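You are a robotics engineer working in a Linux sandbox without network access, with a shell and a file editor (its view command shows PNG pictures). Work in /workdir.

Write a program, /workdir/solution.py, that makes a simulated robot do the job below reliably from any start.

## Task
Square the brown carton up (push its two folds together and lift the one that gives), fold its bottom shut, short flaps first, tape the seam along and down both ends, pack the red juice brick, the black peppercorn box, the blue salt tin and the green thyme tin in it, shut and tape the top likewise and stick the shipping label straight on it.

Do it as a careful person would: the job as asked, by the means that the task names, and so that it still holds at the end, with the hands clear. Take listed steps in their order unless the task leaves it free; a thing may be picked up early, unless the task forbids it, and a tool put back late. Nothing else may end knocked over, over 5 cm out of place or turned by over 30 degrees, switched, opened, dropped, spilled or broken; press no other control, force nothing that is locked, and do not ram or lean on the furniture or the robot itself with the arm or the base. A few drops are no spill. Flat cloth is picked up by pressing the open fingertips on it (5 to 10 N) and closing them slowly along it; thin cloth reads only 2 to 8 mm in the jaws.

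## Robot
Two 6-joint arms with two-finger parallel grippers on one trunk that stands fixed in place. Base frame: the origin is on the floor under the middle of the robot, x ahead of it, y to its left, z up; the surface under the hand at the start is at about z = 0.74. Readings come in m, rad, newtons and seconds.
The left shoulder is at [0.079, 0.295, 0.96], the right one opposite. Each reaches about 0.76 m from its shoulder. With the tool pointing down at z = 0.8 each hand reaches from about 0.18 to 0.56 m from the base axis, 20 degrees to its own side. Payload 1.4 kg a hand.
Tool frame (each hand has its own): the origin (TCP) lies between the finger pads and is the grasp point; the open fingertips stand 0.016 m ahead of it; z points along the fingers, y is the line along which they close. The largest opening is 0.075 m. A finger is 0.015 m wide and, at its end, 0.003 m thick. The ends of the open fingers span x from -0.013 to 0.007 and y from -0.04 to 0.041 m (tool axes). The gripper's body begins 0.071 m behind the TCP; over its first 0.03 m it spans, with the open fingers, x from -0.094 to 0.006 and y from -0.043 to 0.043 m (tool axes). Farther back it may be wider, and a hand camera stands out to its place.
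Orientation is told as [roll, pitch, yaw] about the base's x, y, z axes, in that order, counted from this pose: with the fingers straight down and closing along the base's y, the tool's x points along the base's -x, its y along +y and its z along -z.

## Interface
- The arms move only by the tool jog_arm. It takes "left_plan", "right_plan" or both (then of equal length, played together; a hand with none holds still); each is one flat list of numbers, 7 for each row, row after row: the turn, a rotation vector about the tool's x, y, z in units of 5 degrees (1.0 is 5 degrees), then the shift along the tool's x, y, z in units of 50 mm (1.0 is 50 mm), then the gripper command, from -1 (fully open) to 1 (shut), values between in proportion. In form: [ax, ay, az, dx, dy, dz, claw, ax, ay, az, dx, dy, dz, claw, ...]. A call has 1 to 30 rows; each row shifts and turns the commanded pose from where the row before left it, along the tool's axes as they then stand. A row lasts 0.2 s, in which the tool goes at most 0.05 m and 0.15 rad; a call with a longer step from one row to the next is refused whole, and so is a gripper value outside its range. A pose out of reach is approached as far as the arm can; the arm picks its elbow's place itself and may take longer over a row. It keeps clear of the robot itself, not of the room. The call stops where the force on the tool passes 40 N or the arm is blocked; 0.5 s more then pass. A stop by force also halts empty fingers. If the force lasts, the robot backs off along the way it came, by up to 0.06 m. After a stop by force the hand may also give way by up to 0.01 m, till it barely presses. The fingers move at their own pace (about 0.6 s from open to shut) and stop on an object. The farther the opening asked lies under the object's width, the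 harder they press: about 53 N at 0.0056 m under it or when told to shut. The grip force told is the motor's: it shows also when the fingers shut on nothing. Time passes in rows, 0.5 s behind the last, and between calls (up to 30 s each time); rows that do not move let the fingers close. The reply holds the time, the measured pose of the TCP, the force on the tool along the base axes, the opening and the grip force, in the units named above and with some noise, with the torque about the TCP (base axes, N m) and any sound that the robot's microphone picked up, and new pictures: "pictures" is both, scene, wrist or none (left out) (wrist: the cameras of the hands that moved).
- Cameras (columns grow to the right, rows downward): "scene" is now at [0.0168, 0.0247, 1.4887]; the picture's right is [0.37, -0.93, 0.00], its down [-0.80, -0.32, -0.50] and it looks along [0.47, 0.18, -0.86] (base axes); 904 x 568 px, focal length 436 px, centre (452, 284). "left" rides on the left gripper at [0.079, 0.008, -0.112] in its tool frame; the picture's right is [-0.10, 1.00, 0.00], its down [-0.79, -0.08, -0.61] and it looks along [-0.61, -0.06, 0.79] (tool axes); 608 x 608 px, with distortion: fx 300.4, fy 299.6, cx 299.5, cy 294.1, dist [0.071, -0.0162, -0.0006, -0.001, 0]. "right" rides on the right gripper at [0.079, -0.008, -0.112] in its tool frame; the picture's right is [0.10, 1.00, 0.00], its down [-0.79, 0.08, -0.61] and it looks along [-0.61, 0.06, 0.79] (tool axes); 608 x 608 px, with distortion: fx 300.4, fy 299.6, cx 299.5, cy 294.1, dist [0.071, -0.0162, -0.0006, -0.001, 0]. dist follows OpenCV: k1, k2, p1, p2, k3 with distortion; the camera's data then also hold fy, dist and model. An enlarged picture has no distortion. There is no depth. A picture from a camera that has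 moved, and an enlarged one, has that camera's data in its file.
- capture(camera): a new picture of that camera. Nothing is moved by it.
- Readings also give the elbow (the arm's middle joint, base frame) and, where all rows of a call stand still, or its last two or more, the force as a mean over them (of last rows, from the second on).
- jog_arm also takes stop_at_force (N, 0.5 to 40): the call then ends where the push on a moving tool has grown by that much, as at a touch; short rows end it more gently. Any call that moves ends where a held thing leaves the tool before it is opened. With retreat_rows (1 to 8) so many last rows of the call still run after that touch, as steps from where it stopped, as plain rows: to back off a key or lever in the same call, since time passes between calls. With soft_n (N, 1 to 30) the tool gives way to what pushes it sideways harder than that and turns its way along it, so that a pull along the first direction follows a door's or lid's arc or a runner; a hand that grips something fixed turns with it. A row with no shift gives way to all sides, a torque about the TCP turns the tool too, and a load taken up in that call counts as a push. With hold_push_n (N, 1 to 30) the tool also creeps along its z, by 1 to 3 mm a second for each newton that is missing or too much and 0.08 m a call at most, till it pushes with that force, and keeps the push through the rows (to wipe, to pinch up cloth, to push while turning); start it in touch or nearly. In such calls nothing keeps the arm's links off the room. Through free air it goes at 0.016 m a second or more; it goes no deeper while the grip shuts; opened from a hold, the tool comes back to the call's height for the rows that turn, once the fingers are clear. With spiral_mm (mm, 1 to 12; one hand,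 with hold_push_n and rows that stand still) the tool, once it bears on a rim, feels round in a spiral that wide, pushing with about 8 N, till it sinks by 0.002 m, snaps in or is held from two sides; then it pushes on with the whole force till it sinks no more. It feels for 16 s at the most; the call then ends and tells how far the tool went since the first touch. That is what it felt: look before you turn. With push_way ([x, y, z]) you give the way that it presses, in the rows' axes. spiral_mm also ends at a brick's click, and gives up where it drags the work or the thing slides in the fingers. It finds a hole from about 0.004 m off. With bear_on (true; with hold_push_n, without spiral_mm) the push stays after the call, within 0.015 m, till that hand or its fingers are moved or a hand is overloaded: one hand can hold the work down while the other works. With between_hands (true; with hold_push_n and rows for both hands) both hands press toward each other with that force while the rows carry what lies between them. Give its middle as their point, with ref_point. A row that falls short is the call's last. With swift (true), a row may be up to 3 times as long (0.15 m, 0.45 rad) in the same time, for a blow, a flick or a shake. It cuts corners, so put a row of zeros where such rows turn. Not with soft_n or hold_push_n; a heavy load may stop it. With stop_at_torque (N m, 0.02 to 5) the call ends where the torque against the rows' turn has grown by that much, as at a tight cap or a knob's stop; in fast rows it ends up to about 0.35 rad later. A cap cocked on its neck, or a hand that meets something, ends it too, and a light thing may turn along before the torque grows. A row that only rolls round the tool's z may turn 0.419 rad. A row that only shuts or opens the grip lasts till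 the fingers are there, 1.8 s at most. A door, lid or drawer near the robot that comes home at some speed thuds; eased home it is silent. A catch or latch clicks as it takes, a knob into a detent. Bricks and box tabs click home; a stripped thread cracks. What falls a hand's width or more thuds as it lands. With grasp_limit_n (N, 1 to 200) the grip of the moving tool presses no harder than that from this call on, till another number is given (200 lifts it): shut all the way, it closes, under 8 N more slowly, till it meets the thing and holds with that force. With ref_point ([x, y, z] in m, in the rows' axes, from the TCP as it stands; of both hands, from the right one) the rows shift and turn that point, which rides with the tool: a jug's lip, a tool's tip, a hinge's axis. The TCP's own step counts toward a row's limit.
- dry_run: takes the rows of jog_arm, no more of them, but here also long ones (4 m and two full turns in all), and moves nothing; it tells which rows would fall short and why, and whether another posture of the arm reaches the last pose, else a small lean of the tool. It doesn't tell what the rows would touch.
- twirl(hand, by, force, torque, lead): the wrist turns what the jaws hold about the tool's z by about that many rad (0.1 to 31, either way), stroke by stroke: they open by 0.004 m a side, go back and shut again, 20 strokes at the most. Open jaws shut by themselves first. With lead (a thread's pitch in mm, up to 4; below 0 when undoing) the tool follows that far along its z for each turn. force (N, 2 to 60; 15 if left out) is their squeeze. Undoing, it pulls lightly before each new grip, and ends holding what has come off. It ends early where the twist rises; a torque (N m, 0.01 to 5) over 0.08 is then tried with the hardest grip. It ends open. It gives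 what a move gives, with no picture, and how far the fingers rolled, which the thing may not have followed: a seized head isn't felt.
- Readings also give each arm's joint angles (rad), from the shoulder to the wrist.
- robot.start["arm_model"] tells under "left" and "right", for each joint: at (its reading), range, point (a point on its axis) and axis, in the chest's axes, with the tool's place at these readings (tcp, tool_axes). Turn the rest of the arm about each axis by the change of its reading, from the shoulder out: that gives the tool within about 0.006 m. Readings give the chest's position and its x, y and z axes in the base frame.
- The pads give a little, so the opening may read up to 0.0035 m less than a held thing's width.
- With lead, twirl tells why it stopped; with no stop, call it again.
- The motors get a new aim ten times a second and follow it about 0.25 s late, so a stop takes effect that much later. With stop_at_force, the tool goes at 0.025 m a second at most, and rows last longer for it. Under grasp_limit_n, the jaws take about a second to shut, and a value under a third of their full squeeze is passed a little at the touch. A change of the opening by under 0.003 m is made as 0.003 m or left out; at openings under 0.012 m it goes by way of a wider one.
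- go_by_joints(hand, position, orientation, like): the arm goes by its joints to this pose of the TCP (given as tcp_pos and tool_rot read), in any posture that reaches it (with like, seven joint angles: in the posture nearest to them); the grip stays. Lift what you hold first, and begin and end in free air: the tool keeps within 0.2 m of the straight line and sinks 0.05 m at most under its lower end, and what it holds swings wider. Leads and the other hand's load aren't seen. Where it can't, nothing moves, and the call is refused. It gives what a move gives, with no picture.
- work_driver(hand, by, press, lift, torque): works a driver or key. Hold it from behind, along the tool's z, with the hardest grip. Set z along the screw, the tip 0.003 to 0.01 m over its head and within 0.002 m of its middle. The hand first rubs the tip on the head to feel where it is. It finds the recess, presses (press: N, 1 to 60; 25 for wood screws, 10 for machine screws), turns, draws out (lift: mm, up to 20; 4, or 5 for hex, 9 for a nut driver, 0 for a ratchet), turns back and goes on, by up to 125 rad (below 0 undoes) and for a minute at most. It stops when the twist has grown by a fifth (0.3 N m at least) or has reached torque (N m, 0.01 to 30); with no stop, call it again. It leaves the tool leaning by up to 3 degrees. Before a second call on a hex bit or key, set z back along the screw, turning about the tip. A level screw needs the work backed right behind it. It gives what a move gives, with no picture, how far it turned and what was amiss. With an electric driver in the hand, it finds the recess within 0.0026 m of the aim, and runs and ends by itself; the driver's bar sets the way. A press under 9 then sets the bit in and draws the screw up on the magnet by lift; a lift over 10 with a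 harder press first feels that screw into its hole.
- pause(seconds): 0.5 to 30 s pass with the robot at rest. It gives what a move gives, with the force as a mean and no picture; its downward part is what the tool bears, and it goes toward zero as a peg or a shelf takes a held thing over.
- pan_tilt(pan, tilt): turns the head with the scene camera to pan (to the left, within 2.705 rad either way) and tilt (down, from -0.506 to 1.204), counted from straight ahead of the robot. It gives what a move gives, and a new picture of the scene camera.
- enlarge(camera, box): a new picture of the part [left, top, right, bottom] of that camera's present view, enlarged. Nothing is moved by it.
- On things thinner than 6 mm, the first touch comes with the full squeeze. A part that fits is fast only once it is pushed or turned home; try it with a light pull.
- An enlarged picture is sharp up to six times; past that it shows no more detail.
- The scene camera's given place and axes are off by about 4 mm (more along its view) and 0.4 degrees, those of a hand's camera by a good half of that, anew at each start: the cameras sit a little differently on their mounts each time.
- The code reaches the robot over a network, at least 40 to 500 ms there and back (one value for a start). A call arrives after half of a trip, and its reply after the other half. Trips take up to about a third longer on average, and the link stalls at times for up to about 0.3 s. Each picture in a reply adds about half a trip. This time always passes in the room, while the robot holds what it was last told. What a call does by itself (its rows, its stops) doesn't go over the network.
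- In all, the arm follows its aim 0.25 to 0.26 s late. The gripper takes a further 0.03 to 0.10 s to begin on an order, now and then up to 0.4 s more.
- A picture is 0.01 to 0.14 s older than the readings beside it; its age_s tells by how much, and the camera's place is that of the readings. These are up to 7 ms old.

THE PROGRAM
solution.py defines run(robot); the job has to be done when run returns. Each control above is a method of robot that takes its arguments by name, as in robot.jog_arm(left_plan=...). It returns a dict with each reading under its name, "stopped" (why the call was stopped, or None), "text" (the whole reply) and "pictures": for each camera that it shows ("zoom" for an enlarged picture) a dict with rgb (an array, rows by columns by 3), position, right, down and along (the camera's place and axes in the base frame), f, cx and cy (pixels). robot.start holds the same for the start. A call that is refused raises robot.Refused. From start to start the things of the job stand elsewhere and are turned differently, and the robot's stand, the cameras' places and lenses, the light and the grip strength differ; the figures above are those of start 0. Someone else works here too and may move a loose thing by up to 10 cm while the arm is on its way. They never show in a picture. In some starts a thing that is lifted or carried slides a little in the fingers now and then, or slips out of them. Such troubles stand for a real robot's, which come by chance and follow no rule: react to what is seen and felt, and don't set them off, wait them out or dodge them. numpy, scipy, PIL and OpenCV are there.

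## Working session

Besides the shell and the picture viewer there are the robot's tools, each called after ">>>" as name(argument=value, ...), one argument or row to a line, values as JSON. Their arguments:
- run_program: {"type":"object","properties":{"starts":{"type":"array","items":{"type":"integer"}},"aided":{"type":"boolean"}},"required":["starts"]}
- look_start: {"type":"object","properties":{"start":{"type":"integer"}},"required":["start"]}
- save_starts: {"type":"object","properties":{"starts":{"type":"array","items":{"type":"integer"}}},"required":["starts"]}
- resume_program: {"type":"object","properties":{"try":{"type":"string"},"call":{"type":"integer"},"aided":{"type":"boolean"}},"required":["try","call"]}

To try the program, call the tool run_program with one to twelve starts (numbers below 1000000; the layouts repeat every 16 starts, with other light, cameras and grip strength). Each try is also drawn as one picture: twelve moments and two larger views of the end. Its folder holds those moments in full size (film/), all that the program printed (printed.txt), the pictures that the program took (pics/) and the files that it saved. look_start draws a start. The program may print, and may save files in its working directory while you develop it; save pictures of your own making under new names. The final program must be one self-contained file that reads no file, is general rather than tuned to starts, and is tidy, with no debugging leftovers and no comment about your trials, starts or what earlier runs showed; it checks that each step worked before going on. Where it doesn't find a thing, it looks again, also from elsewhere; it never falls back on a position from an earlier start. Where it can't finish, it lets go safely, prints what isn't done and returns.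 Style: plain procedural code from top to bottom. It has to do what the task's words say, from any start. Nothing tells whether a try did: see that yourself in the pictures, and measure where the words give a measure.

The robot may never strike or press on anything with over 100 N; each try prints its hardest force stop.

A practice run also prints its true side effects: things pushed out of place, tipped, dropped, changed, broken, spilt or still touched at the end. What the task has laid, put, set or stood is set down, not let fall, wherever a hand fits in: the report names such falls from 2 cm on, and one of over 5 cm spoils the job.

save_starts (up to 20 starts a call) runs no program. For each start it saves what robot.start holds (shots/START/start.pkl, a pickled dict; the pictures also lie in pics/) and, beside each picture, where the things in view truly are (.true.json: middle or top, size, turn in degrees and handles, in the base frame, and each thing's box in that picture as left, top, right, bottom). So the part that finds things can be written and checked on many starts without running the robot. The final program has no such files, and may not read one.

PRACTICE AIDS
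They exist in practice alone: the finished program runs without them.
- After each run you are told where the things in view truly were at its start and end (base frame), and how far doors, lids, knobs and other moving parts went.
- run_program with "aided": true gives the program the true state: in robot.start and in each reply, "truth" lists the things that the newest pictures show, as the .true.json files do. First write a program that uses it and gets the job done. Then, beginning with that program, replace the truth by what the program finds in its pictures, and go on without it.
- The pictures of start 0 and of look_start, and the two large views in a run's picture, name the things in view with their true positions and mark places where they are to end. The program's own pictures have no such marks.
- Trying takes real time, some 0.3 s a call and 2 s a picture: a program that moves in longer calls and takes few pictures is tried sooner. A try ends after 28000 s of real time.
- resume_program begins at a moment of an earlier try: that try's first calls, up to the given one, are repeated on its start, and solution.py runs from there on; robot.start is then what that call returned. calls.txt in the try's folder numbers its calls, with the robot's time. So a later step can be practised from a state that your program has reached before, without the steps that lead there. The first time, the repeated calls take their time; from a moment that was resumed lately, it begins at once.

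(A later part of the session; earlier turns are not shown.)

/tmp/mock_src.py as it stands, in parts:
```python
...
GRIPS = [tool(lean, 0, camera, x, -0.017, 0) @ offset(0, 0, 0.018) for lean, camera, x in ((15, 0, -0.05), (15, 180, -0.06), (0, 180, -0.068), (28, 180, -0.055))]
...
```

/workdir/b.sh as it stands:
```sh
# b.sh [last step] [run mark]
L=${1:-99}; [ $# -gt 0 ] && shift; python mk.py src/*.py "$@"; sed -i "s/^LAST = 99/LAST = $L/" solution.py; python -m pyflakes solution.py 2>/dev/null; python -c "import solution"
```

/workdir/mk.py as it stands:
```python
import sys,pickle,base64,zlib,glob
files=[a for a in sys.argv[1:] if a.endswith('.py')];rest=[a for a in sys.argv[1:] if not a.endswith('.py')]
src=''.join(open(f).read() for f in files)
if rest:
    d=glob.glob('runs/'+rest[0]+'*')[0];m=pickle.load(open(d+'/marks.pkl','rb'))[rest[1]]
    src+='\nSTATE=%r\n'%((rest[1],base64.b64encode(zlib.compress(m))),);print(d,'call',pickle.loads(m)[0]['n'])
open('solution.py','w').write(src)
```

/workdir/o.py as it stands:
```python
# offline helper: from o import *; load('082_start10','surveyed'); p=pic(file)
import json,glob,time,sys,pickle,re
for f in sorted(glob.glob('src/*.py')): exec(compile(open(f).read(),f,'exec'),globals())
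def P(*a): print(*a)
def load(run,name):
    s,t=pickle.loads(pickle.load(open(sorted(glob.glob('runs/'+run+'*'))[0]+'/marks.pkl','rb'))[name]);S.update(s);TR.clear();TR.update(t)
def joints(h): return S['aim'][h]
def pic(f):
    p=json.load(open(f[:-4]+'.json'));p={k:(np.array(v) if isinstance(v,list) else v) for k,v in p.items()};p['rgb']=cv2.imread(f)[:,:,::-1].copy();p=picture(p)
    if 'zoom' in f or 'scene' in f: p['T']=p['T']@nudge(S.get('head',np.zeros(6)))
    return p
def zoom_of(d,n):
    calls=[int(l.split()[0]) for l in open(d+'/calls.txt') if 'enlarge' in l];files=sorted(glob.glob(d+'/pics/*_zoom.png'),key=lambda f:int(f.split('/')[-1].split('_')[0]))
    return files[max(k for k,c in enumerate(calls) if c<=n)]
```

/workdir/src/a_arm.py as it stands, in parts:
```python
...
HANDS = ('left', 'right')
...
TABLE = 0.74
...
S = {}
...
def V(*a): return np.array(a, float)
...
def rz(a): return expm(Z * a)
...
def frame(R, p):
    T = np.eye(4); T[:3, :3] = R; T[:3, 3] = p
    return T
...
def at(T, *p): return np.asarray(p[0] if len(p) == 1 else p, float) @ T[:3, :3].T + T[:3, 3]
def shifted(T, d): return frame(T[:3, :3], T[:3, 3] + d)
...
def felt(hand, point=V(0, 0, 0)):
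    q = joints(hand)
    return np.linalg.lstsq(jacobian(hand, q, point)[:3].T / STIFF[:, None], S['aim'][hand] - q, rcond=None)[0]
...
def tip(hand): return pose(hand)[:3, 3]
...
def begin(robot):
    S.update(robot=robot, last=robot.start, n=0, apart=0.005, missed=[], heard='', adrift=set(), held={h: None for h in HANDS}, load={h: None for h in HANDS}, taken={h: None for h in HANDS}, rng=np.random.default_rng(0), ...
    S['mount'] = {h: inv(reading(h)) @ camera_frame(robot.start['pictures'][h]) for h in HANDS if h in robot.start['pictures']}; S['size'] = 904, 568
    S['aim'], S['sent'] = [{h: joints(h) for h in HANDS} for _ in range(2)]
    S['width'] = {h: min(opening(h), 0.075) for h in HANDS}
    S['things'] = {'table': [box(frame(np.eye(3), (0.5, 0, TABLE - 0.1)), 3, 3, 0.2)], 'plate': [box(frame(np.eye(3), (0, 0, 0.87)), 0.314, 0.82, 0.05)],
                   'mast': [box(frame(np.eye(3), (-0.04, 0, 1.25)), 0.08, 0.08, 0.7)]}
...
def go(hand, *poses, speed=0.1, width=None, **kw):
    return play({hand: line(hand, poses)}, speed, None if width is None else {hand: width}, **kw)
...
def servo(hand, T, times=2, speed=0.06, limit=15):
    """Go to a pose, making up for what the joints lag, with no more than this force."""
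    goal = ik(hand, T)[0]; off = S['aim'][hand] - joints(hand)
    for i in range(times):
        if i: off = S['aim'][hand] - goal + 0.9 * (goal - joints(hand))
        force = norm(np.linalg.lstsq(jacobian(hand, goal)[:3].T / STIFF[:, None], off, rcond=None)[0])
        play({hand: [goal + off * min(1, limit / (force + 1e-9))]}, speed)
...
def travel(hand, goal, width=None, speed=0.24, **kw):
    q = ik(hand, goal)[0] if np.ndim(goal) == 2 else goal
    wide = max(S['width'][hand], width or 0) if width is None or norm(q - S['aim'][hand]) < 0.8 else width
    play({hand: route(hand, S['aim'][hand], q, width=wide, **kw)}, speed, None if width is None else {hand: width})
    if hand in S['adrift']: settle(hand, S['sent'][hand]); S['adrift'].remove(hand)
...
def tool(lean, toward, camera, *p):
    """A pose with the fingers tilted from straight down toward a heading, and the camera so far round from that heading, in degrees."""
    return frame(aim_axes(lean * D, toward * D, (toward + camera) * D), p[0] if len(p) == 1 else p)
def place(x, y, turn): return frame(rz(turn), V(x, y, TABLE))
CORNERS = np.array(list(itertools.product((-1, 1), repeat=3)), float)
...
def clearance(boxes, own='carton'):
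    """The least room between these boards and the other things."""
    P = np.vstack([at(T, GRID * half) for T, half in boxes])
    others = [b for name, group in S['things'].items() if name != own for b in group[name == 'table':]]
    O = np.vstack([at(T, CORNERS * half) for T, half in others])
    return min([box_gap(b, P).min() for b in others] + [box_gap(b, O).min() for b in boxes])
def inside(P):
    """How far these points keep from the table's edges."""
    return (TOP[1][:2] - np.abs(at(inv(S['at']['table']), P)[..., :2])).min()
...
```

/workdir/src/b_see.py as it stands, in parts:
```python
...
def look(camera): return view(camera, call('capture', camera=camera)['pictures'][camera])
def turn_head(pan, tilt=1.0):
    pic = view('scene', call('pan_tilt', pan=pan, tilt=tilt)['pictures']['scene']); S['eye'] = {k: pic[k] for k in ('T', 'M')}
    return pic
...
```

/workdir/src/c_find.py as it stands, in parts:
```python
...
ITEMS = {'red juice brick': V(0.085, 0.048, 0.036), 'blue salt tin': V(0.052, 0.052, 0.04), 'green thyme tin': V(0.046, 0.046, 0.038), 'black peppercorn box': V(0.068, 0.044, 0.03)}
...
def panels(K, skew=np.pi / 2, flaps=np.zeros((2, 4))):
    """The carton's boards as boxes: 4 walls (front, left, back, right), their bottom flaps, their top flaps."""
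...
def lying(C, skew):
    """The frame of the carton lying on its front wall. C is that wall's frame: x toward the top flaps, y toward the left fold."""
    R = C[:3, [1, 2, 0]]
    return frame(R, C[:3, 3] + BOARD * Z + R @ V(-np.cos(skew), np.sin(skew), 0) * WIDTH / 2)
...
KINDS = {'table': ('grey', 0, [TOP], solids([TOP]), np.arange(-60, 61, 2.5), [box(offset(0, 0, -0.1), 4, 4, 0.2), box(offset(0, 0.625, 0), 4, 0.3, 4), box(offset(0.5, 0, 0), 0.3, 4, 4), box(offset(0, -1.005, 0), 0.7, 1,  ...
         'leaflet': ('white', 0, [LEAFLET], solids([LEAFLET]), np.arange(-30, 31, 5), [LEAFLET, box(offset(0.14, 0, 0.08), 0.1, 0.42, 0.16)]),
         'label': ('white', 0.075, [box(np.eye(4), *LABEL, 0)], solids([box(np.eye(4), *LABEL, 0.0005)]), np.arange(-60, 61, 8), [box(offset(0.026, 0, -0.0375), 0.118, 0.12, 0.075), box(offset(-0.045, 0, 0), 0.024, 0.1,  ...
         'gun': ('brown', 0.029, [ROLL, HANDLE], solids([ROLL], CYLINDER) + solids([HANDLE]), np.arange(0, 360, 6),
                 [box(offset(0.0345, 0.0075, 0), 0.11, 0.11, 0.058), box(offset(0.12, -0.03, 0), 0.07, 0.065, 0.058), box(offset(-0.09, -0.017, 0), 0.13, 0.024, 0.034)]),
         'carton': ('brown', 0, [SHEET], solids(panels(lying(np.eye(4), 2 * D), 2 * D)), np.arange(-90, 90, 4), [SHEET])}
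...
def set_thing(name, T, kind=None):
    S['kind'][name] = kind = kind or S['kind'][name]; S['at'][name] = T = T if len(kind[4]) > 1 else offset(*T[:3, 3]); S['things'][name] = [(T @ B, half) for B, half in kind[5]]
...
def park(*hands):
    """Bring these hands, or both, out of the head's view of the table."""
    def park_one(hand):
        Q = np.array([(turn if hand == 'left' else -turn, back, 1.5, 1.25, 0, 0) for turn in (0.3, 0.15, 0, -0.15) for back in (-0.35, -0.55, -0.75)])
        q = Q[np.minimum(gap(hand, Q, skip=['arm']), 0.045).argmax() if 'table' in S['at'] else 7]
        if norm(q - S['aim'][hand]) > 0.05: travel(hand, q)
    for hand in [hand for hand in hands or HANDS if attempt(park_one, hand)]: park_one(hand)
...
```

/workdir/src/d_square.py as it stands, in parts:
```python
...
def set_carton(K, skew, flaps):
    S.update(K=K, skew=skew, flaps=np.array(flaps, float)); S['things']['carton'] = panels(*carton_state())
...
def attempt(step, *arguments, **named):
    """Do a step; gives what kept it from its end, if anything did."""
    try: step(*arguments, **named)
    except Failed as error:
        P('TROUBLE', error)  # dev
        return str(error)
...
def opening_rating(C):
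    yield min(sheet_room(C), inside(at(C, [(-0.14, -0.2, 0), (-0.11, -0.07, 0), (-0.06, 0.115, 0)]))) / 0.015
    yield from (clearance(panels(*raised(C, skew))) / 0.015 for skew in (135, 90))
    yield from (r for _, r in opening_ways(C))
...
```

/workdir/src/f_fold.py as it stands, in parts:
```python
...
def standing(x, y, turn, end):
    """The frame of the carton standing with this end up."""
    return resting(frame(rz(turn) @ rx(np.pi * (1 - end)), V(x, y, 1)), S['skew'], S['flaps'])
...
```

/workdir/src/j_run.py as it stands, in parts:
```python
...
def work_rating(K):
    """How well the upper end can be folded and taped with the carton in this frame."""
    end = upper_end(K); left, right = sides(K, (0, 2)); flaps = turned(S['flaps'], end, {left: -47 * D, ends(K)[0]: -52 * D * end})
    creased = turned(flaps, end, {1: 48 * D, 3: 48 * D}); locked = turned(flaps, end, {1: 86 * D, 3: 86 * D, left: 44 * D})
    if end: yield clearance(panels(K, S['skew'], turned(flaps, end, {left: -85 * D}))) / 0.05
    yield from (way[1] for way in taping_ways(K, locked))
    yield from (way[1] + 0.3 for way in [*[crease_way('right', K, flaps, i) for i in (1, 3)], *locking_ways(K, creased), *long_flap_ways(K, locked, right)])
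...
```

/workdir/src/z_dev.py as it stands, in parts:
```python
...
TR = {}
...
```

View /workdir/v/a.png

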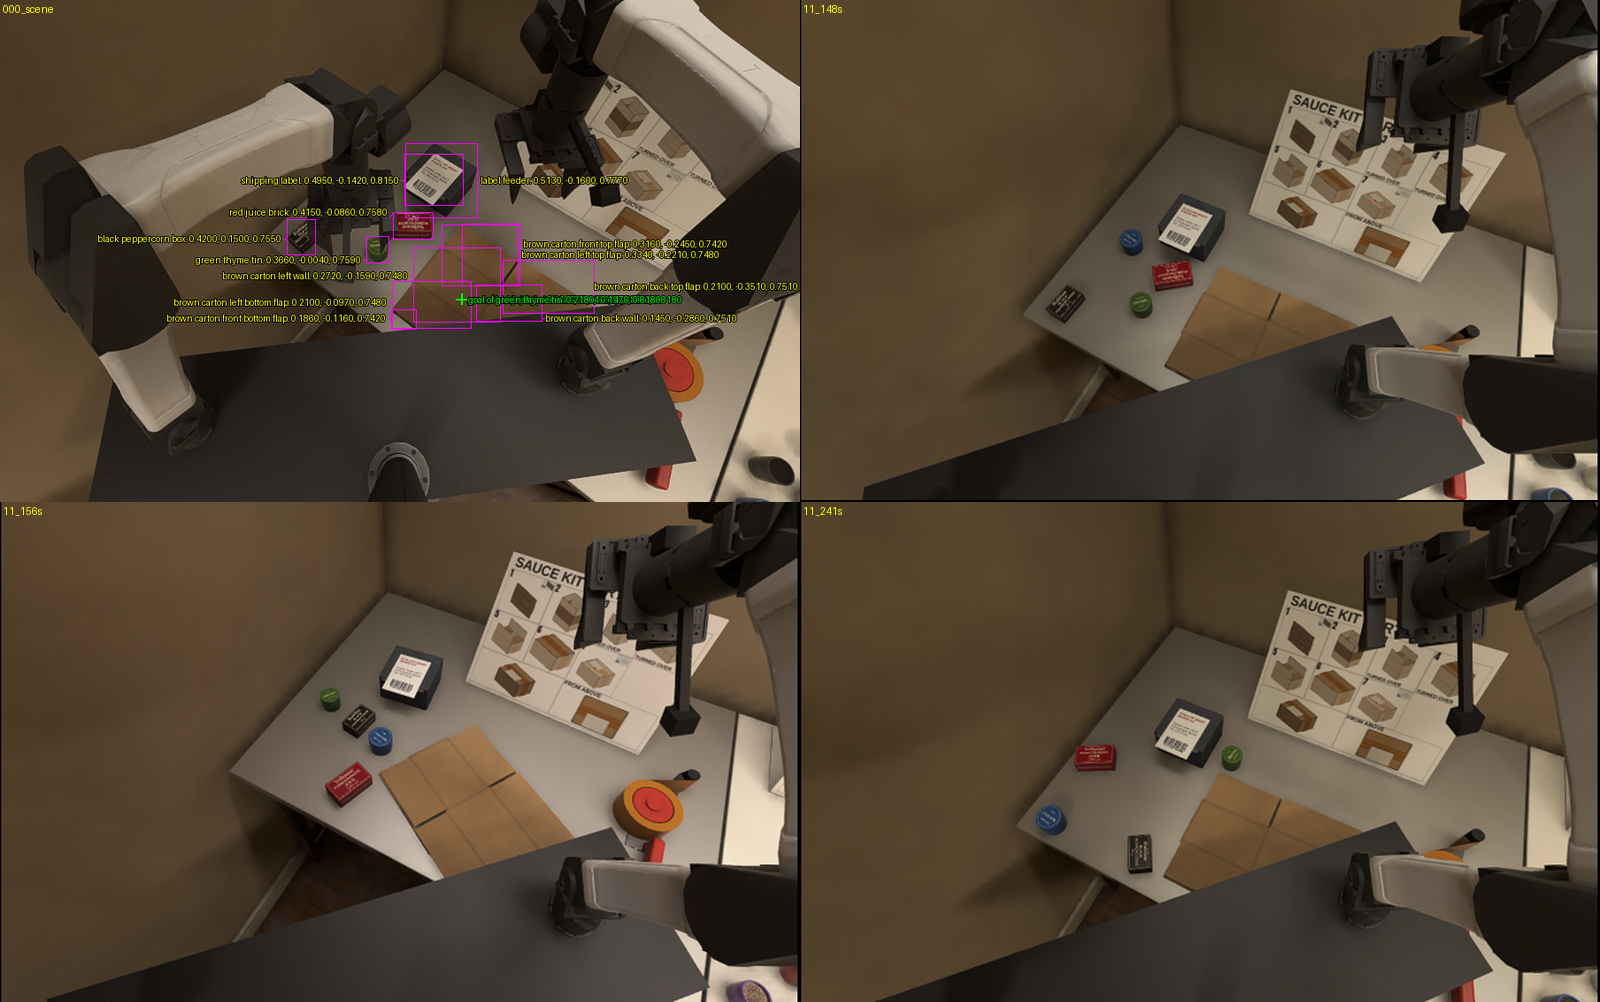

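```bash
cd /workdir; cat >> o.py <<'E'
def put(n,x,y,t): set_thing(n,frame(rz(t*D),V(x,y,TABLE+(KINDS[n][1] if n in KINDS else ITEMS[n][2]/2))))
def layout(lay,loose=False):
    load('107_start81','s1'); S.update(apart=0.005,quiet=True,missed=[]); S['fix']={h:np.zeros(24) for h in HANDS}
    if lay in '89': put('table',0.346,-0.337,-45); put('label',0.496,-0.141,-45); put('leaflet',0.392,-0.467,-45); put('gun',0.02,-0.485,-34); C=place(0.251,-0.18,-45*D)
    else: put('table',0.452,-0.377,-45); put('label',0.627,-0.218,-38); put('leaflet',0.477,-0.514,-45); put('gun',0.162,-0.557,-44); C=place(0.368,-0.245,-76*D)
    set_carton(lying(C,2*D),2*D,np.zeros((2,4)))
    if not loose:
        for n in ('gun',*ITEMS): S['things'].pop(n); S['at'].pop(n)
E
cat > x31.py <<'E'
from o import *
lay=sys.argv[1]; layout(lay); end=int(sys.argv[2])
S['skew']=90*D; S['flaps']=np.zeros((2,4)); S['grip']=GRIPS[0]
if end: S['flaps'][0]=90*D
out=[]
for turn in (160,150,140,130,170):
  for x in np.arange(0.34,0.48,0.02):
    row=[]
    for y in np.arange(-0.14,0.13,0.02):
        K=standing(x,y,turn*D,end); r=[min(clearance(panels(K,S['skew'],S['flaps']))/0.02,inside(at(K, CORNERS * V(0.065, 0.04, 0.03)))/0.02)]
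        if r[0]>0:
          for v in work_rating(K):
            r.append(v)
            if v<-0.9: break
        row.append('%4.1f/%-2d'%(max(min(r),-9),np.argmin(r)) if min(r)>-0.9 else '   ./%-2d'%np.argmin(r))
    print(turn,'%.2f'%x,' '.join(row),flush=True)
E
export OMP_NUM_THREADS=1 OPENBLAS_NUM_THREADS=1; (timeout 550 python x31.py 8 0 > /tmp/a.txt 2>&1 &); timeout 550 python x31.py 8 1 > /tmp/b.txt 2>&1; cat /tmp/a.txt; echo; cat /tmp/b.txt
```

```text
160 0.34 -0.4/0  -0.2/0  -0.0/0     ./1     ./1  -0.0/0     ./1     ./1     ./1     ./1  -0.5/0     ./0     ./0     ./0 
160 0.36    ./0     ./0  -0.7/0  -0.4/0  -0.0/0  -0.0/0  -0.1/0     ./1     ./1     ./1     ./1  -0.5/0     ./0     ./0 
160 0.38    ./0     ./0     ./0     ./0  -0.8/0  -0.3/0  -0.1/0  -0.1/0  -0.9/1  -0.8/1  -0.8/1  -0.6/8  -0.5/0     ./0 
160 0.40    ./0     ./0     ./0     ./0     ./0     ./0  -0.3/0  -0.1/0  -0.1/0   0.5/0  -0.6/8     ./8     ./8  -0.5/0 
160 0.42    ./0     ./0     ./0     ./0     ./0     ./0     ./0  -0.3/0  -0.1/0  -0.0/0     ./8     ./8  -0.0/0  -0.7/0 
160 0.44    ./0     ./0     ./0     ./0     ./0     ./0     ./0     ./0  -0.3/0     ./8     ./6  -0.0/0  -0.7/0     ./0 
160 0.46 -0.9/0     ./0     ./0     ./0     ./0     ./0     ./0  -0.6/0  -0.1/0     ./6  -0.0/0  -0.7/0     ./0     ./0 
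150 0.34 -0.6/0  -0.2/0  -0.0/0     ./1  -0.0/0     ./1     ./1     ./1     ./1     ./1  -0.4/0     ./0     ./0     ./0 
150 0.36    ./0     ./0  -0.5/0  -0.2/0     ./1     ./1     ./1     ./1     ./1     ./1     ./1  -0.4/0     ./0     ./0 
150 0.38    ./0     ./0     ./0  -0.9/0  -0.5/0  -0.1/0  -0.1/0  -0.8/1  -0.7/8     ./8     ./3     ./3  -0.4/0     ./0 
150 0.40    ./0     ./0     ./0     ./0     ./0  -0.8/0  -0.1/0  -0.1/0     ./8     ./8     ./3     ./3     ./3  -0.4/0 
150 0.42    ./0     ./0     ./0     ./0     ./0     ./0  -0.8/0  -0.1/0  -0.1/0     ./3     ./3     ./3     ./3  -0.1/0 
150 0.44    ./0     ./0     ./0     ./0     ./0     ./0     ./0  -0.8/0  -0.1/0  -0.1/0     ./3     ./3  -0.1/0  -0.8/0 
150 0.46 -0.7/0     ./0     ./0     ./0     ./0     ./0     ./0     ./0  -0.7/0  -0.0/0     ./3  -0.1/0  -0.8/0     ./0 
140 0.34    ./0  -0.5/0  -0.1/0  -0.1/0     ./1     ./1     ./1     ./1     ./1     ./1  -0.2/0  -0.9/0     ./0     ./0 
140 0.36    ./0     ./0  -0.6/0  -0.1/0  -0.1/0  -0.0/0     ./1     ./1     ./1     ./3     ./1  -0.2/0  -0.9/0     ./0 
140 0.38    ./0     ./0     ./0  -0.7/0  -0.1/0     ./8  -0.0/0     ./3     ./3     ./3     ./3     ./1  -0.2/0  -0.9/0 
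140 0.40    ./0     ./0     ./0     ./0  -0.8/0  -0.2/0  -0.0/0  -0.0/0     ./3     ./3     ./3     ./3     ./1  -0.2/0 
140 0.42    ./0     ./0     ./0     ./0     ./0     ./0  -0.3/0  -0.1/0  -0.0/0     ./3     ./3     ./3     ./3     ./3 
140 0.44    ./0     ./0     ./0     ./0     ./0     ./0     ./0  -0.3/0  -0.1/0  -0.1/0     ./3     ./3     ./3  -0.0/0 
140 0.46 -0.5/0     ./0     ./0     ./0     ./0     ./0     ./0     ./0  -0.3/0  -0.1/0  -0.0/0     ./3  -0.0/0  -0.7/0 
130 0.34 -0.9/0     ./0  -0.3/0  -0.1/0  -0.0/0     ./1     ./3     ./3     ./1     ./1  -0.2/0  -0.9/0     ./0     ./0 
130 0.36    ./0     ./0     ./0  -0.3/0  -0.1/0  -0.0/0     ./3     ./3     ./1     ./1     ./1  -0.2/0  -0.9/0     ./0 
130 0.38    ./0     ./0     ./0     ./0  -0.3/0     ./3  -0.1/0     ./3     ./3     ./1     ./1     ./1  -0.2/0  -0.9/0 
130 0.40    ./0     ./0     ./0     ./0     ./0  -0.2/0     ./3     ./3     ./3     ./3     ./3     ./3     ./3  -0.2/0 
130 0.42    ./0     ./0     ./0     ./0     ./0  -0.8/0  -0.1/0  -0.1/0     ./3     ./3     ./3     ./3     ./3     ./1 
130 0.44    ./0     ./0     ./0     ./0     ./0     ./0  -0.7/0  -0.1/0  -0.1/0     ./3     ./3     ./3     ./3  -0.0/0 
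130 0.46 -0.7/0     ./0     ./0     ./0     ./0     ./0     ./0  -0.6/0  -0.1/0  -0.1/0     ./3     ./3  -0.0/0  -0.7/0 
170 0.34 -0.5/0  -0.3/0  -0.0/0     ./1     ./1  -0.1/0     ./1     ./1     ./1     ./1  -0.6/0     ./0     ./0     ./0 
170 0.36    ./0     ./0  -0.7/0  -0.5/0  -0.4/0  -0.1/0  -0.1/0  -0.6/1     ./1     ./1     ./1  -0.6/0     ./0     ./0 
170 0.38    ./0     ./0     ./0     ./0     ./0  -0.4/0  -0.1/0  -0.1/0   0.1/12    ./12    ./12    ./1  -0.6/0     ./0 
170 0.40    ./0     ./0     ./0     ./0     ./0     ./0  -0.4/0  -0.1/0  -0.1/0  -0.8/12    ./1     ./1     ./1  -0.6/0 
170 0.42    ./0     ./0     ./0     ./0     ./0     ./0     ./0  -0.4/0  -0.8/12    ./1     ./1     ./1  -0.5/0     ./0 
170 0.44    ./0     ./0     ./0     ./0     ./0     ./0     ./0  -0.2/0  -0.0/0     ./1     ./1  -0.5/0     ./0     ./0 
170 0.46    ./0     ./0     ./0     ./0     ./0     ./0     ./0  -0.4/0     ./1     ./1  -0.5/0     ./0     ./0     ./0 

160 0.34 -0.4/0  -0.2/0  -0.1/0     ./2     ./2  -0.0/0     ./2     ./2     ./2     ./2  -0.5/0     ./0     ./0     ./0 
160 0.36    ./0     ./0  -0.8/0  -0.3/0  -0.0/0     ./2     ./2     ./2     ./2     ./2     ./2  -0.5/0     ./0     ./0 
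160 0.38    ./0     ./0     ./0     ./0  -0.6/0  -0.4/0     ./2     ./9     ./9     ./9     ./9     ./9  -0.5/0     ./0 
160 0.40    ./0     ./0     ./0     ./0     ./0     ./0  -0.4/0  -0.0/0  -0.5/2  -0.5/2     ./9     ./9     ./1  -0.5/0 
160 0.42    ./0     ./0     ./0     ./0     ./0     ./0     ./0  -0.4/0  -0.2/1  -0.6/9     ./9     ./1  -0.0/0  -0.7/0 
160 0.44    ./0     ./0     ./0     ./0     ./0     ./0     ./0     ./0  -0.4/0     ./9     ./1  -0.0/0  -0.7/0     ./0 
160 0.46 -0.8/0     ./0     ./0     ./0     ./0     ./0     ./0  -0.5/0     ./9     ./1  -0.0/0  -0.7/0     ./0     ./0 
150 0.34 -0.6/0  -0.2/0  -0.0/0     ./2  -0.0/0     ./2     ./2     ./2     ./2     ./2  -0.4/0     ./0     ./0     ./0 
150 0.36    ./0     ./0  -0.5/0  -0.2/0     ./2     ./2     ./2     ./2     ./2     ./2     ./2  -0.4/0     ./0     ./0 
150 0.38    ./0     ./0     ./0  -0.9/0  -0.5/0  -0.1/0     ./2     ./2  -0.9/9     ./9     ./2     ./2  -0.4/0     ./0 
150 0.40    ./0     ./0     ./0     ./0     ./0  -0.8/0  -0.1/0     ./2     ./9     ./9     ./4     ./2     ./1  -0.4/0 
150 0.42    ./0     ./0     ./0     ./0     ./0     ./0  -0.8/0  -0.1/0     ./9     ./4     ./4     ./1     ./1  -0.1/0 
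150 0.44    ./0     ./0     ./0     ./0     ./0     ./0     ./0  -0.8/0  -0.1/0     ./4     ./1     ./1  -0.1/0  -0.8/0 
150 0.46 -0.7/0     ./0     ./0     ./0     ./0     ./0     ./0     ./0  -0.8/0  -0.1/0     ./1  -0.1/0  -0.8/0     ./0 
140 0.34    ./0  -0.5/0  -0.0/0     ./2     ./2     ./2     ./2     ./2     ./2     ./2  -0.2/0  -0.9/0     ./0     ./0 
140 0.36    ./0     ./0  -0.6/0  -0.1/0     ./2  -0.0/0     ./2     ./2     ./2     ./2     ./2  -0.2/0  -0.9/0     ./0 
140 0.38    ./0     ./0     ./0  -0.7/0  -0.1/0     ./2  -0.0/0     ./2     ./2     ./2     ./2     ./2  -0.2/0  -0.9/0 
140 0.40    ./0     ./0     ./0     ./0  -0.8/0  -0.2/0  -0.0/0     ./2     ./2     ./2     ./2     ./2     ./2  -0.2/0 
140 0.42    ./0     ./0     ./0     ./0     ./0     ./0  -0.3/0     ./2     ./2     ./4     ./4     ./4     ./1     ./1 
140 0.44    ./0     ./0     ./0     ./0     ./0     ./0     ./0  -0.3/0     ./4  -0.1/0     ./4     ./1     ./1  -0.0/0 
140 0.46 -0.5/0     ./0     ./0     ./0     ./0     ./0     ./0     ./0  -0.3/0     ./4  -0.0/0     ./1  -0.0/0  -0.7/0 
130 0.34 -0.9/0     ./0  -0.3/0     ./2     ./2     ./2     ./2     ./2     ./2     ./2  -0.2/0  -0.9/0     ./0     ./0 
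130 0.36    ./0     ./0     ./0  -0.3/0     ./2     ./2     ./2     ./2     ./2     ./2     ./2  -0.2/0  -0.9/0     ./0 
130 0.38    ./0     ./0     ./0     ./0  -0.3/0     ./2  -0.1/0     ./2     ./2     ./2     ./2     ./2  -0.2/0  -0.9/0 
130 0.40    ./0     ./0     ./0     ./0     ./0  -0.2/0     ./2     ./2     ./2     ./4     ./4     ./2     ./2  -0.2/0 
130 0.42    ./0     ./0     ./0     ./0     ./0  -0.8/0  -0.1/0     ./2     ./2     ./2     ./4     ./2     ./1     ./1 
130 0.44    ./0     ./0     ./0     ./0     ./0     ./0  -0.7/0  -0.1/0     ./2     ./2     ./4     ./1     ./1  -0.0/0 
130 0.46 -0.7/0     ./0     ./0     ./0     ./0     ./0     ./0  -0.6/0  -0.0/0     ./4     ./1     ./1  -0.0/0  -0.7/0 
170 0.34 -0.5/0  -0.3/0  -0.0/0     ./2     ./2     ./2     ./2     ./2     ./2     ./2  -0.6/0     ./0     ./0     ./0 
170 0.36    ./0     ./0  -0.7/0  -0.5/0  -0.5/0     ./2     ./2     ./2     ./2     ./2     ./2  -0.6/0     ./0     ./0 
170 0.38    ./0     ./0     ./0     ./0     ./0  -0.5/0     ./9     ./9     ./9     ./9     ./9     ./2  -0.6/0     ./0 
170 0.40    ./0     ./0     ./0     ./0     ./0     ./0  -0.5/0     ./13    ./13 -0.9/9     ./2     ./2     ./1  -0.6/0 
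170 0.42    ./0     ./0     ./0     ./0     ./0     ./0     ./0  -0.5/0  -0.5/13    ./2     ./2     ./1  -0.5/0     ./0 
170 0.44    ./0     ./0     ./0     ./0     ./0     ./0  -0.8/0  -0.3/0  -0.0/0     ./2     ./1  -0.5/0     ./0     ./0 
170 0.46    ./0     ./0     ./0     ./0     ./0     ./0     ./0  -0.4/0     ./2     ./1  -0.5/0     ./0     ./0     ./0 
```

```bash
cd /workdir; cat src/a_arm.py src/b_see.py src/c_find.py src/d_square.py src/z_dev.py > solution.py; cat >> solution.py <<'E'
def run(robot):
    begin(robot); park(); turn_head(0.3)
    f=TR['label feeder']; print(f)
    c=V(*f['centre']); T=tool(45,-20,180,c+V(0.01,0.085,0.005))
    travel('left',shifted(T,0.08*Z),0); go('left',T); servo('left',T)
    T=shifted(T,-0.022*Y)
    for F in (3,6,10,15,22):
        attempt(push,'left',T,-F*Y); look('scene'); print(F,tip('left'),felt('left'),TR['label feeder']['centre'],TR['label feeder']['yaw'])
        if abs(TR['label feeder']['centre'][1]-c[1])>0.03: break
E
python -c "import solution"
```

```text
(no output)
```

>>> run_program(
  starts=[1],
  aided=true,
)

```text
start 1: the program crashed; ended at 6 s after 3 calls; force stops 0; side effects: none; picture: runs/109_start1/film.png
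truly, at the start (base frame, m): brown carton middle [0.413, 0.04, 0.742], turned -105.0 degrees; red juice brick middle [0.348, 0.387, 0.758], turned 56.0 degrees; brown carton inside top [0.368, 0.052, 0.818], turned -105.0 degrees; black peppercorn box middle [0.453, 0.229, 0.755], turned -18.0 degrees; blue salt tin middle [0.536, 0.399, 0.76], turned -25.0 degrees; green thyme tin middle [0.343, 0.261, 0.759], turned 39.0 degrees; shipping label middle [0.557, 0.246, 0.815], turned -96.0 degrees; brown carton back bottom flap middle [0.286, -0.081, 0.751], turned to 0.0 degrees (shut 90.0, open 0.0); brown carton front bottom flap middle [0.325, 0.064, 0.742], turned to 0.0 degrees (shut 90.0, open 0.0); brown carton left bottom flap middle [0.337, 0.092, 0.748], turned to 0.0 degrees (shut 90.0, open 0.0); brown carton back wall middle [0.375, -0.105, 0.751], turned to 178.0 degrees (shut 90.0, open 0.0); brown carton left wall middle [0.421, 0.069, 0.748], turned to 2.0 degrees (shut 90.0, open 0.0); brown carton back top flap middle [0.463, -0.128, 0.751], turned to 0.0 degrees (shut 90.0, open 0.0); brown carton front top flap middle [0.502, 0.017, 0.742], turned to 0.0 degrees (shut 90.0, open 0.0); brown carton left top flap middle [0.506, 0.047, 0.748], turned to 0.0 degrees (shut 90.0, open 0.0); label feeder middle [0.583, 0.243, 0.777], turned -96.0 degrees
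truly, at the end (base frame, m): brown carton middle [0.413, 0.04, 0.742], turned -105.0 degrees; red juice brick middle [0.348, 0.387, 0.758], turned 56.0 degrees; brown carton inside top [0.368, 0.052, 0.818], turned -105.0 degrees; black peppercorn box middle [0.453, 0.229, 0.755], turned -18.0 degrees; blue salt tin middle [0.536, 0.399, 0.76], turned -25.0 degrees; green thyme tin middle [0.343, 0.261, 0.759], turned 39.0 degrees; shipping label middle [0.557, 0.246, 0.815], turned -96.0 degrees
truly, parts that move: brown carton back bottom flap turns from 90 (shut) to 0 (open) degrees: 0 at the start, 0 to 0 on the way, 0 at the end; brown carton front bottom flap turns from 90 (shut) to 0 (open) degrees: 0 at the start, 0 to 0 on the way, 0 at the end; brown carton left bottom flap turns from 90 (shut) to 0 (open) degrees: 0 at the start, 0 to 0 on the way, 0 at the end; brown carton back wall turns from 90 (shut) to 0 (open) degrees: 178 at the start, 178 to 178 on the way, 178 at the end; brown carton left wall turns from 90 (shut) to 0 (open) degrees: 2 at the start, 2 to 2 on the way, 2 at the end; brown carton back top flap turns from 90 (shut) to 0 (open) degrees: 0 at the start, 0 to 0 on the way, 0 at the end; brown carton front top flap turns from 90 (shut) to 0 (open) degrees: 0 at the start, 0 to 0 on the way, 0 at the end; brown carton left top flap turns from 90 (shut) to 0 (open) degrees: 0 at the start, 0 to 0 on the way, 0 at the end
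Traceback (most recent call last):
  File "solution.py", line 934, in run
    f=TR['label feeder']; print(f)
      ~~^^^^^^^^^^^^^^^^
KeyError: 'label feeder'
```

```bash
cd /workdir; sed -i "s/f=TR\['label feeder'\]; print(f)/f={'centre':[0.583,0.243,0.777]}/; s/TR\['label feeder'\]\['centre'\],TR\['label feeder'\]\['yaw'\]/TR['shipping label']['centre'],TR['shipping label']['yaw']/; s/abs(TR\['label feeder'\]/abs(TR['shipping label']/" solution.py; tail -9 solution.py
```

```text
def run(robot):
    begin(robot); park(); turn_head(0.3)
    f={'centre':[0.583,0.243,0.777]}
    c=V(*f['centre']); T=tool(45,-20,180,c+V(0.01,0.085,0.005))
    travel('left',shifted(T,0.08*Z),0); go('left',T); servo('left',T)
    T=shifted(T,-0.022*Y)
    for F in (3,6,10,15,22):
        attempt(push,'left',T,-F*Y); look('scene'); print(F,tip('left'),felt('left'),TR['shipping label']['centre'],TR['shipping label']['yaw'])
        if abs(TR['shipping label']['centre'][1]-c[1])>0.03: break
```

>>> run_program(
  starts=[1],
  aided=true,
)

```text
start 1: the program ran to its end; ended at 18 s after 17 calls; force stops 0; side effects: kc label feed is still touched; picture: runs/110_start1/film.png
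truly, at the start (base frame, m): brown carton middle [0.413, 0.04, 0.742], turned -105.0 degrees; red juice brick middle [0.348, 0.387, 0.758], turned 56.0 degrees; brown carton inside top [0.368, 0.052, 0.818], turned -105.0 degrees; black peppercorn box middle [0.453, 0.229, 0.755], turned -18.0 degrees; blue salt tin middle [0.536, 0.399, 0.76], turned -25.0 degrees; green thyme tin middle [0.343, 0.261, 0.759], turned 39.0 degrees; shipping label middle [0.557, 0.246, 0.815], turned -96.0 degrees; brown carton back bottom flap middle [0.286, -0.081, 0.751], turned to 0.0 degrees (shut 90.0, open 0.0); brown carton front bottom flap middle [0.325, 0.064, 0.742], turned to 0.0 degrees (shut 90.0, open 0.0); brown carton left bottom flap middle [0.337, 0.092, 0.748], turned to 0.0 degrees (shut 90.0, open 0.0); brown carton back wall middle [0.375, -0.105, 0.751], turned to 178.0 degrees (shut 90.0, open 0.0); brown carton left wall middle [0.421, 0.069, 0.748], turned to 2.0 degrees (shut 90.0, open 0.0); brown carton back top flap middle [0.463, -0.128, 0.751], turned to 0.0 degrees (shut 90.0, open 0.0); brown carton front top flap middle [0.502, 0.017, 0.742], turned to 0.0 degrees (shut 90.0, open 0.0); brown carton left top flap middle [0.506, 0.047, 0.748], turned to 0.0 degrees (shut 90.0, open 0.0); label feeder middle [0.583, 0.243, 0.777], turned -96.0 degrees
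truly, at the end (base frame, m): brown carton middle [0.413, 0.04, 0.742], turned -105.0 degrees; red juice brick middle [0.348, 0.387, 0.758], turned 56.0 degrees; brown carton inside top [0.368, 0.052, 0.818], turned -105.0 degrees; black peppercorn box middle [0.453, 0.229, 0.755], turned -18.0 degrees; blue salt tin middle [0.536, 0.399, 0.76], turned -25.0 degrees; green thyme tin middle [0.343, 0.261, 0.759], turned 39.0 degrees; shipping label middle [0.557, 0.242, 0.815], turned -96.0 degrees; label feeder middle [0.583, 0.239, 0.777], turned -96.0 degrees; brown carton left top flap middle [0.506, 0.047, 0.748], turned to 0.0 degrees (shut 90.0, open 0.0); brown carton left wall middle [0.421, 0.069, 0.748], turned to 2.0 degrees (shut 90.0, open 0.0); brown carton front top flap middle [0.502, 0.017, 0.742], turned to 0.0 degrees (shut 90.0, open 0.0); brown carton left bottom flap middle [0.337, 0.092, 0.748], turned to 0.0 degrees (shut 90.0, open 0.0); brown carton front bottom flap middle [0.325, 0.064, 0.742], turned to 0.0 degrees (shut 90.0, open 0.0)
truly, parts that move: brown carton back bottom flap turns from 90 (shut) to 0 (open) degrees: 0 at the start, 0 to 0 on the way, 0 at the end; brown carton front bottom flap turns from 90 (shut) to 0 (open) degrees: 0 at the start, 0 to 0 on the way, 0 at the end; brown carton left bottom flap turns from 90 (shut) to 0 (open) degrees: 0 at the start, 0 to 0 on the way, 0 at the end; brown carton back wall turns from 90 (shut) to 0 (open) degrees: 178 at the start, 178 to 178 on the way, 178 at the end; brown carton left wall turns from 90 (shut) to 0 (open) degrees: 2 at the start, 2 to 2 on the way, 2 at the end; brown carton back top flap turns from 90 (shut) to 0 (open) degrees: 0 at the start, 0 to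 0 on the way, 0 at the end; brown carton front top flap turns from 90 (shut) to 0 (open) degrees: 0 at the start, 0 to 0 on the way, 0 at the end; brown carton left top flap turns from 90 (shut) to 0 (open) degrees: 0 at the start, 0 to 0 on the way, 0 at the end
3 [0.5929 0.304  0.7807] [ 0.6159 -1.7534 -0.1084] [0.557, 0.246, 0.815] -96.0
6 [0.5925 0.3023 0.7808] [-0.1651 -4.5031  0.1508] [0.557, 0.246, 0.815] -96.0
10 [0.5926 0.3002 0.7811] [-0.3759 -8.3452  0.2735] [0.557, 0.246, 0.815] -96.0
15 [0.5924 0.2955 0.7816] [ -0.3361 -11.9171   0.1684] [0.557, 0.244, 0.815] -96.0
22 [0.5925 0.293  0.7826] [ -0.3175 -11.6715  -0.0532] [0.557, 0.242, 0.815] -96.0
```

```bash
cd /workdir; sh b.sh; sed -i 's/for turn in (160,150,140,130,170):/for turn in (160,152,168):/; s/np.arange(0.34,0.48,0.02)/np.arange(0.39,0.48,0.02)/; s/np.arange(-0.14,0.13,0.02)/np.arange(-0.17,0.02,0.02)/' x31.py; cat > x32.py <<'E'
from o import *
lay=sys.argv[1]; layout(lay)
if len(sys.argv)>2: S['things'].pop('label')
for turn in (0,8,16,24):
  for x in np.arange(0.42,0.53,0.02):
    row=[]
    for y in np.arange(-0.2,0.03,0.025):
        r=[]
        for v in opening_rating(place(x,y,turn*D)):
            r.append(v)
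            if v<-2: break
        row.append('%4.1f/%-2d'%(max(min(r),-9),np.argmin(r)) if min(r)>-2 else '   ./%-2d'%np.argmin(r))
    print(turn,'%.2f'%x,' '.join(row),flush=True)
E
export OMP_NUM_THREADS=1 OPENBLAS_NUM_THREADS=1; (timeout 550 python x31.py 2 0 > /tmp/a.txt 2>&1; python x32.py 2 >>/tmp/a.txt 2>&1 ) & (timeout 550 python x31.py 2 1; python x32.py 2 no ) > /tmp/b.txt 2>&1; wait; cat /tmp/a.txt; echo; cat /tmp/b.txt
```

```text
160 0.39    ./1     ./1     ./1   0.5/1   0.7/3   0.7/0  -0.0/0  -0.8/0     ./0     ./0 
160 0.41    ./1     ./2     ./2   0.4/4   0.7/3   0.7/3   0.7/0  -0.0/0  -0.8/0     ./0 
160 0.43    ./2     ./2     ./2     ./2   0.3/3   0.6/3   0.7/3   0.7/0  -0.0/0  -0.8/0 
160 0.45    ./2     ./2     ./2     ./2     ./3     ./3   0.1/3   0.3/3   0.4/3  -0.0/0 
160 0.47    ./1     ./1  -0.0/0     ./2     ./2     ./3     ./3     ./3  -0.9/3     ./6 
152 0.39    ./1     ./1     ./3   0.2/3   0.2/1  -0.1/1  -0.1/1  -0.7/0     ./0     ./0 
152 0.41    ./1     ./2     ./3     ./3     ./3   0.2/3   0.3/3   0.1/0  -0.7/0     ./0 
152 0.43    ./2     ./2     ./2     ./3     ./3     ./3  -0.2/3   0.3/3   0.1/0  -0.7/0 
152 0.45    ./2     ./2     ./2     ./2     ./3     ./3     ./3  -0.9/3   0.1/3   0.1/0 
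152 0.47    ./2  -0.0/0     ./2     ./2     ./2     ./3     ./3     ./3   0.2/3  -0.8/8 
168 0.39    ./1     ./1     ./1   0.0/12 -0.1/4   0.2/4  -0.1/0  -0.8/0     ./0     ./0 
168 0.41    ./1     ./2     ./2     ./2  -0.1/4   0.0/4   0.5/4  -0.1/0  -0.8/0     ./0 
168 0.43    ./1     ./1     ./1     ./2  -0.3/4  -0.1/4   0.3/4   0.4/5  -0.1/0  -0.8/0 
168 0.45    ./1     ./1     ./1     ./1     ./1     ./1     ./1     ./1     ./1  -0.1/0 
168 0.47 -0.0/0     ./1     ./1     ./1     ./1     ./1     ./1     ./1     ./1     ./1 
0 0.42    ./4     ./5     ./5  -1.3/3  -1.3/3     ./3  -1.8/0     ./0     ./0     ./0 
0 0.44    ./4     ./4  -0.0/1   0.0/0   0.0/0  -0.4/3  -0.9/0     ./0     ./0     ./0 
0 0.46    ./4     ./4  -0.8/1  -0.5/2   0.0/0  -0.3/0  -0.1/0  -1.2/1     ./0     ./0 
0 0.48    ./4     ./4     ./4  -1.6/2  -0.6/2  -0.3/0  -0.9/1     ./1     ./1     ./0 
0 0.50    ./4     ./1     ./1     ./2  -1.6/2  -0.7/1  -1.9/1     ./1     ./1     ./1 
0 0.52    ./4     ./1     ./1     ./1     ./2  -1.6/1     ./1     ./1     ./1     ./1 
8 0.42    ./4     ./5  -1.0/5  -0.6/5  -0.3/5  -0.9/0     ./0     ./0     ./0     ./0 
8 0.44    ./4     ./4  -0.5/2   0.0/0  -0.3/0  -0.3/0  -1.2/0     ./0     ./0     ./0 
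8 0.46    ./4     ./4     ./4  -0.5/2  -0.3/0  -0.3/0  -0.3/0  -1.4/0     ./0     ./0 
8 0.48    ./4     ./4     ./2  -1.5/2  -0.5/2  -0.3/0  -0.3/0  -1.4/1     ./1     ./0 
8 0.50    ./1     ./1     ./2     ./2  -1.6/2  -0.5/2  -1.2/1     ./1     ./1     ./1 
8 0.52    ./1     ./1     ./1     ./2     ./4  -1.0/1     ./1     ./1     ./1     ./1 
16 0.42    ./4     ./4     ./5     ./5  -0.3/0  -1.1/0     ./0     ./0     ./0     ./0 
16 0.44    ./4     ./4     ./5  -0.4/5  -0.3/0  -0.3/0  -1.3/0     ./0     ./0     ./0 
16 0.46    ./4     ./4     ./4  -0.4/5  -0.3/0  -0.3/0  -0.3/0  -1.5/0     ./0     ./0 
16 0.48    ./1     ./2     ./2  -1.3/2  -0.3/0  -0.3/0  -0.3/0  -0.6/0  -1.8/0     ./0 
16 0.50    ./1     ./1     ./2     ./4  -0.6/2  -0.3/0  -0.3/0  -1.4/1     ./1     ./1 
16 0.52    ./1     ./1     ./2     ./4     ./4  -0.3/0  -1.2/1     ./1     ./1     ./1 
24 0.42    ./4     ./4     ./5     ./5     ./5  -1.0/0     ./0     ./0     ./0     ./0 
24 0.44    ./4     ./4     ./5     ./5     ./5  -0.3/0  -1.2/0     ./0     ./0     ./0 
24 0.46    ./2     ./4     ./4     ./5     ./5  -0.3/0  -0.3/0  -1.5/0     ./0     ./0 
24 0.48    ./2     ./2     ./4     ./4     ./5  -0.3/0  -0.3/0  -0.5/0  -1.7/0     ./0 
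24 0.50    ./1     ./2     ./2     ./4     ./4  -0.3/0  -0.3/0  -0.3/0  -1.3/1     ./1 
24 0.52    ./1     ./1     ./2     ./4     ./4     ./5     ./3     ./3     ./1     ./1 

160 0.39    ./2     ./2     ./2  -0.9/9  -0.9/9     ./13 -0.0/0  -0.8/0     ./0     ./0 
160 0.41    ./2     ./2     ./2     ./2  -0.3/2  -0.3/2  -0.3/2  -0.0/0  -0.8/0     ./0 
160 0.43    ./2     ./2     ./2     ./2  -0.3/2   0.6/2   0.7/5   0.7/0  -0.0/0  -0.8/0 
160 0.45    ./2     ./2     ./2  -0.4/2  -0.4/2  -0.4/2   0.6/2   0.7/6   0.7/0  -0.0/0 
160 0.47    ./2     ./2  -0.0/0  -0.8/2  -0.4/2  -0.3/2   0.5/13  0.5/13  0.4/1   0.2/1 
152 0.39    ./2     ./2  -0.5/2  -0.5/2  -0.5/2  -0.5/2  -0.5/2  -0.7/0     ./0     ./0 
152 0.41    ./2  -0.5/2  -0.5/2  -0.5/2  -0.5/2  -0.5/2  -0.5/2  -0.5/2  -0.7/0     ./0 
152 0.43    ./2     ./4  -0.4/2  -0.4/2  -0.4/2   0.4/2   0.5/2   0.5/2   0.1/0  -0.7/0 
152 0.45    ./2     ./2     ./4     ./4  -0.4/2  -0.4/2   0.1/2   0.7/4   0.7/4   0.1/0 
152 0.47    ./2  -0.0/0     ./2     ./2     ./4  -0.9/4  -0.4/2   0.5/4   0.3/9  -0.8/9 
168 0.39    ./2     ./2     ./2     ./2     ./2     ./2  -0.1/0  -0.8/0     ./0     ./0 
168 0.41    ./2     ./2     ./2     ./2     ./2     ./2  -0.6/9  -0.1/0  -0.8/0     ./0 
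168 0.43    ./2     ./2     ./2     ./2     ./2     ./2  -0.3/13 -0.4/13 -0.1/0  -0.8/0 
168 0.45    ./2     ./2     ./2     ./2     ./2     ./2   0.1/5   0.3/13  0.3/13 -0.1/0 
168 0.47 -0.0/0     ./2     ./2     ./2     ./2  -0.1/5  -0.1/13 -0.1/13 -0.4/13 -0.8/13
0 0.42    ./4     ./5     ./5  -1.3/3  -1.3/3     ./3  -1.8/0     ./0     ./0     ./0 
0 0.44    ./4     ./4   0.1/3   0.1/3   0.1/3  -0.4/3  -0.9/0     ./0     ./0     ./0 
0 0.46    ./4     ./4  -0.0/0   0.9/3   0.5/3   0.1/3   0.0/1  -1.2/1     ./0     ./0 
0 0.48    ./4     ./4     ./4   0.2/0   0.7/3   0.2/3  -0.9/1     ./1     ./1     ./0 
0 0.50    ./4     ./4     ./4  -0.0/0   0.5/1  -0.7/1  -1.9/1     ./1     ./1     ./1 
0 0.52    ./4     ./4     ./4     ./4  -0.5/1  -1.6/1     ./1     ./1     ./1     ./1 
8 0.42    ./4     ./5  -1.0/5  -0.6/5  -0.3/5  -0.9/0     ./0     ./0     ./0     ./0 
8 0.44    ./4     ./4   0.2/0   1.0/3   1.0/3   0.0/0  -1.2/0     ./0     ./0     ./0 
8 0.46    ./4     ./4     ./4   0.3/0   1.0/3   0.9/0  -0.2/0  -1.4/0     ./0     ./0 
8 0.48    ./4     ./4     ./4   0.1/0   0.9/4   0.9/1  -0.3/1  -1.4/1     ./1     ./0 
8 0.50    ./4     ./4     ./4     ./4   0.5/4  -0.0/1  -1.2/1     ./1     ./1     ./1 
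8 0.52    ./4     ./4     ./4     ./4     ./4  -1.0/1     ./1     ./1     ./1     ./1 
16 0.42    ./4     ./4     ./5     ./5   0.1/0  -1.1/0     ./0     ./0     ./0     ./0 
16 0.44    ./4     ./4     ./5  -0.4/5   1.0/3  -0.1/0  -1.3/0     ./0     ./0     ./0 
16 0.46    ./4     ./4     ./4  -0.4/5   1.0/3   0.8/0  -0.3/0  -1.5/0     ./0     ./0 
16 0.48    ./4     ./4     ./4  -1.1/5   0.6/4   1.0/3   0.6/0  -0.6/0  -1.8/0     ./0 
16 0.50    ./4     ./4     ./4     ./4   0.2/4   0.7/4  -0.2/1  -1.4/1     ./1     ./1 
16 0.52    ./4     ./4     ./4     ./4     ./4   0.0/1  -1.2/1     ./1     ./1     ./1 
24 0.42    ./4     ./4     ./5     ./5     ./5  -1.0/0     ./0     ./0     ./0     ./0 
24 0.44    ./4     ./4     ./5     ./5     ./5  -0.1/0  -1.2/0     ./0     ./0     ./0 
24 0.46    ./4     ./4     ./4     ./5     ./5   0.9/0  -0.3/0  -1.5/0     ./0     ./0 
24 0.48    ./4     ./4     ./4     ./4     ./5   0.9/5   0.6/0  -0.5/0  -1.7/0     ./0 
24 0.50    ./4     ./4     ./4     ./4     ./4   0.6/5   0.6/3  -0.2/1  -1.3/1     ./1 
24 0.52    ./4     ./4     ./4     ./4     ./4     ./5     ./3     ./3     ./1     ./1 
```

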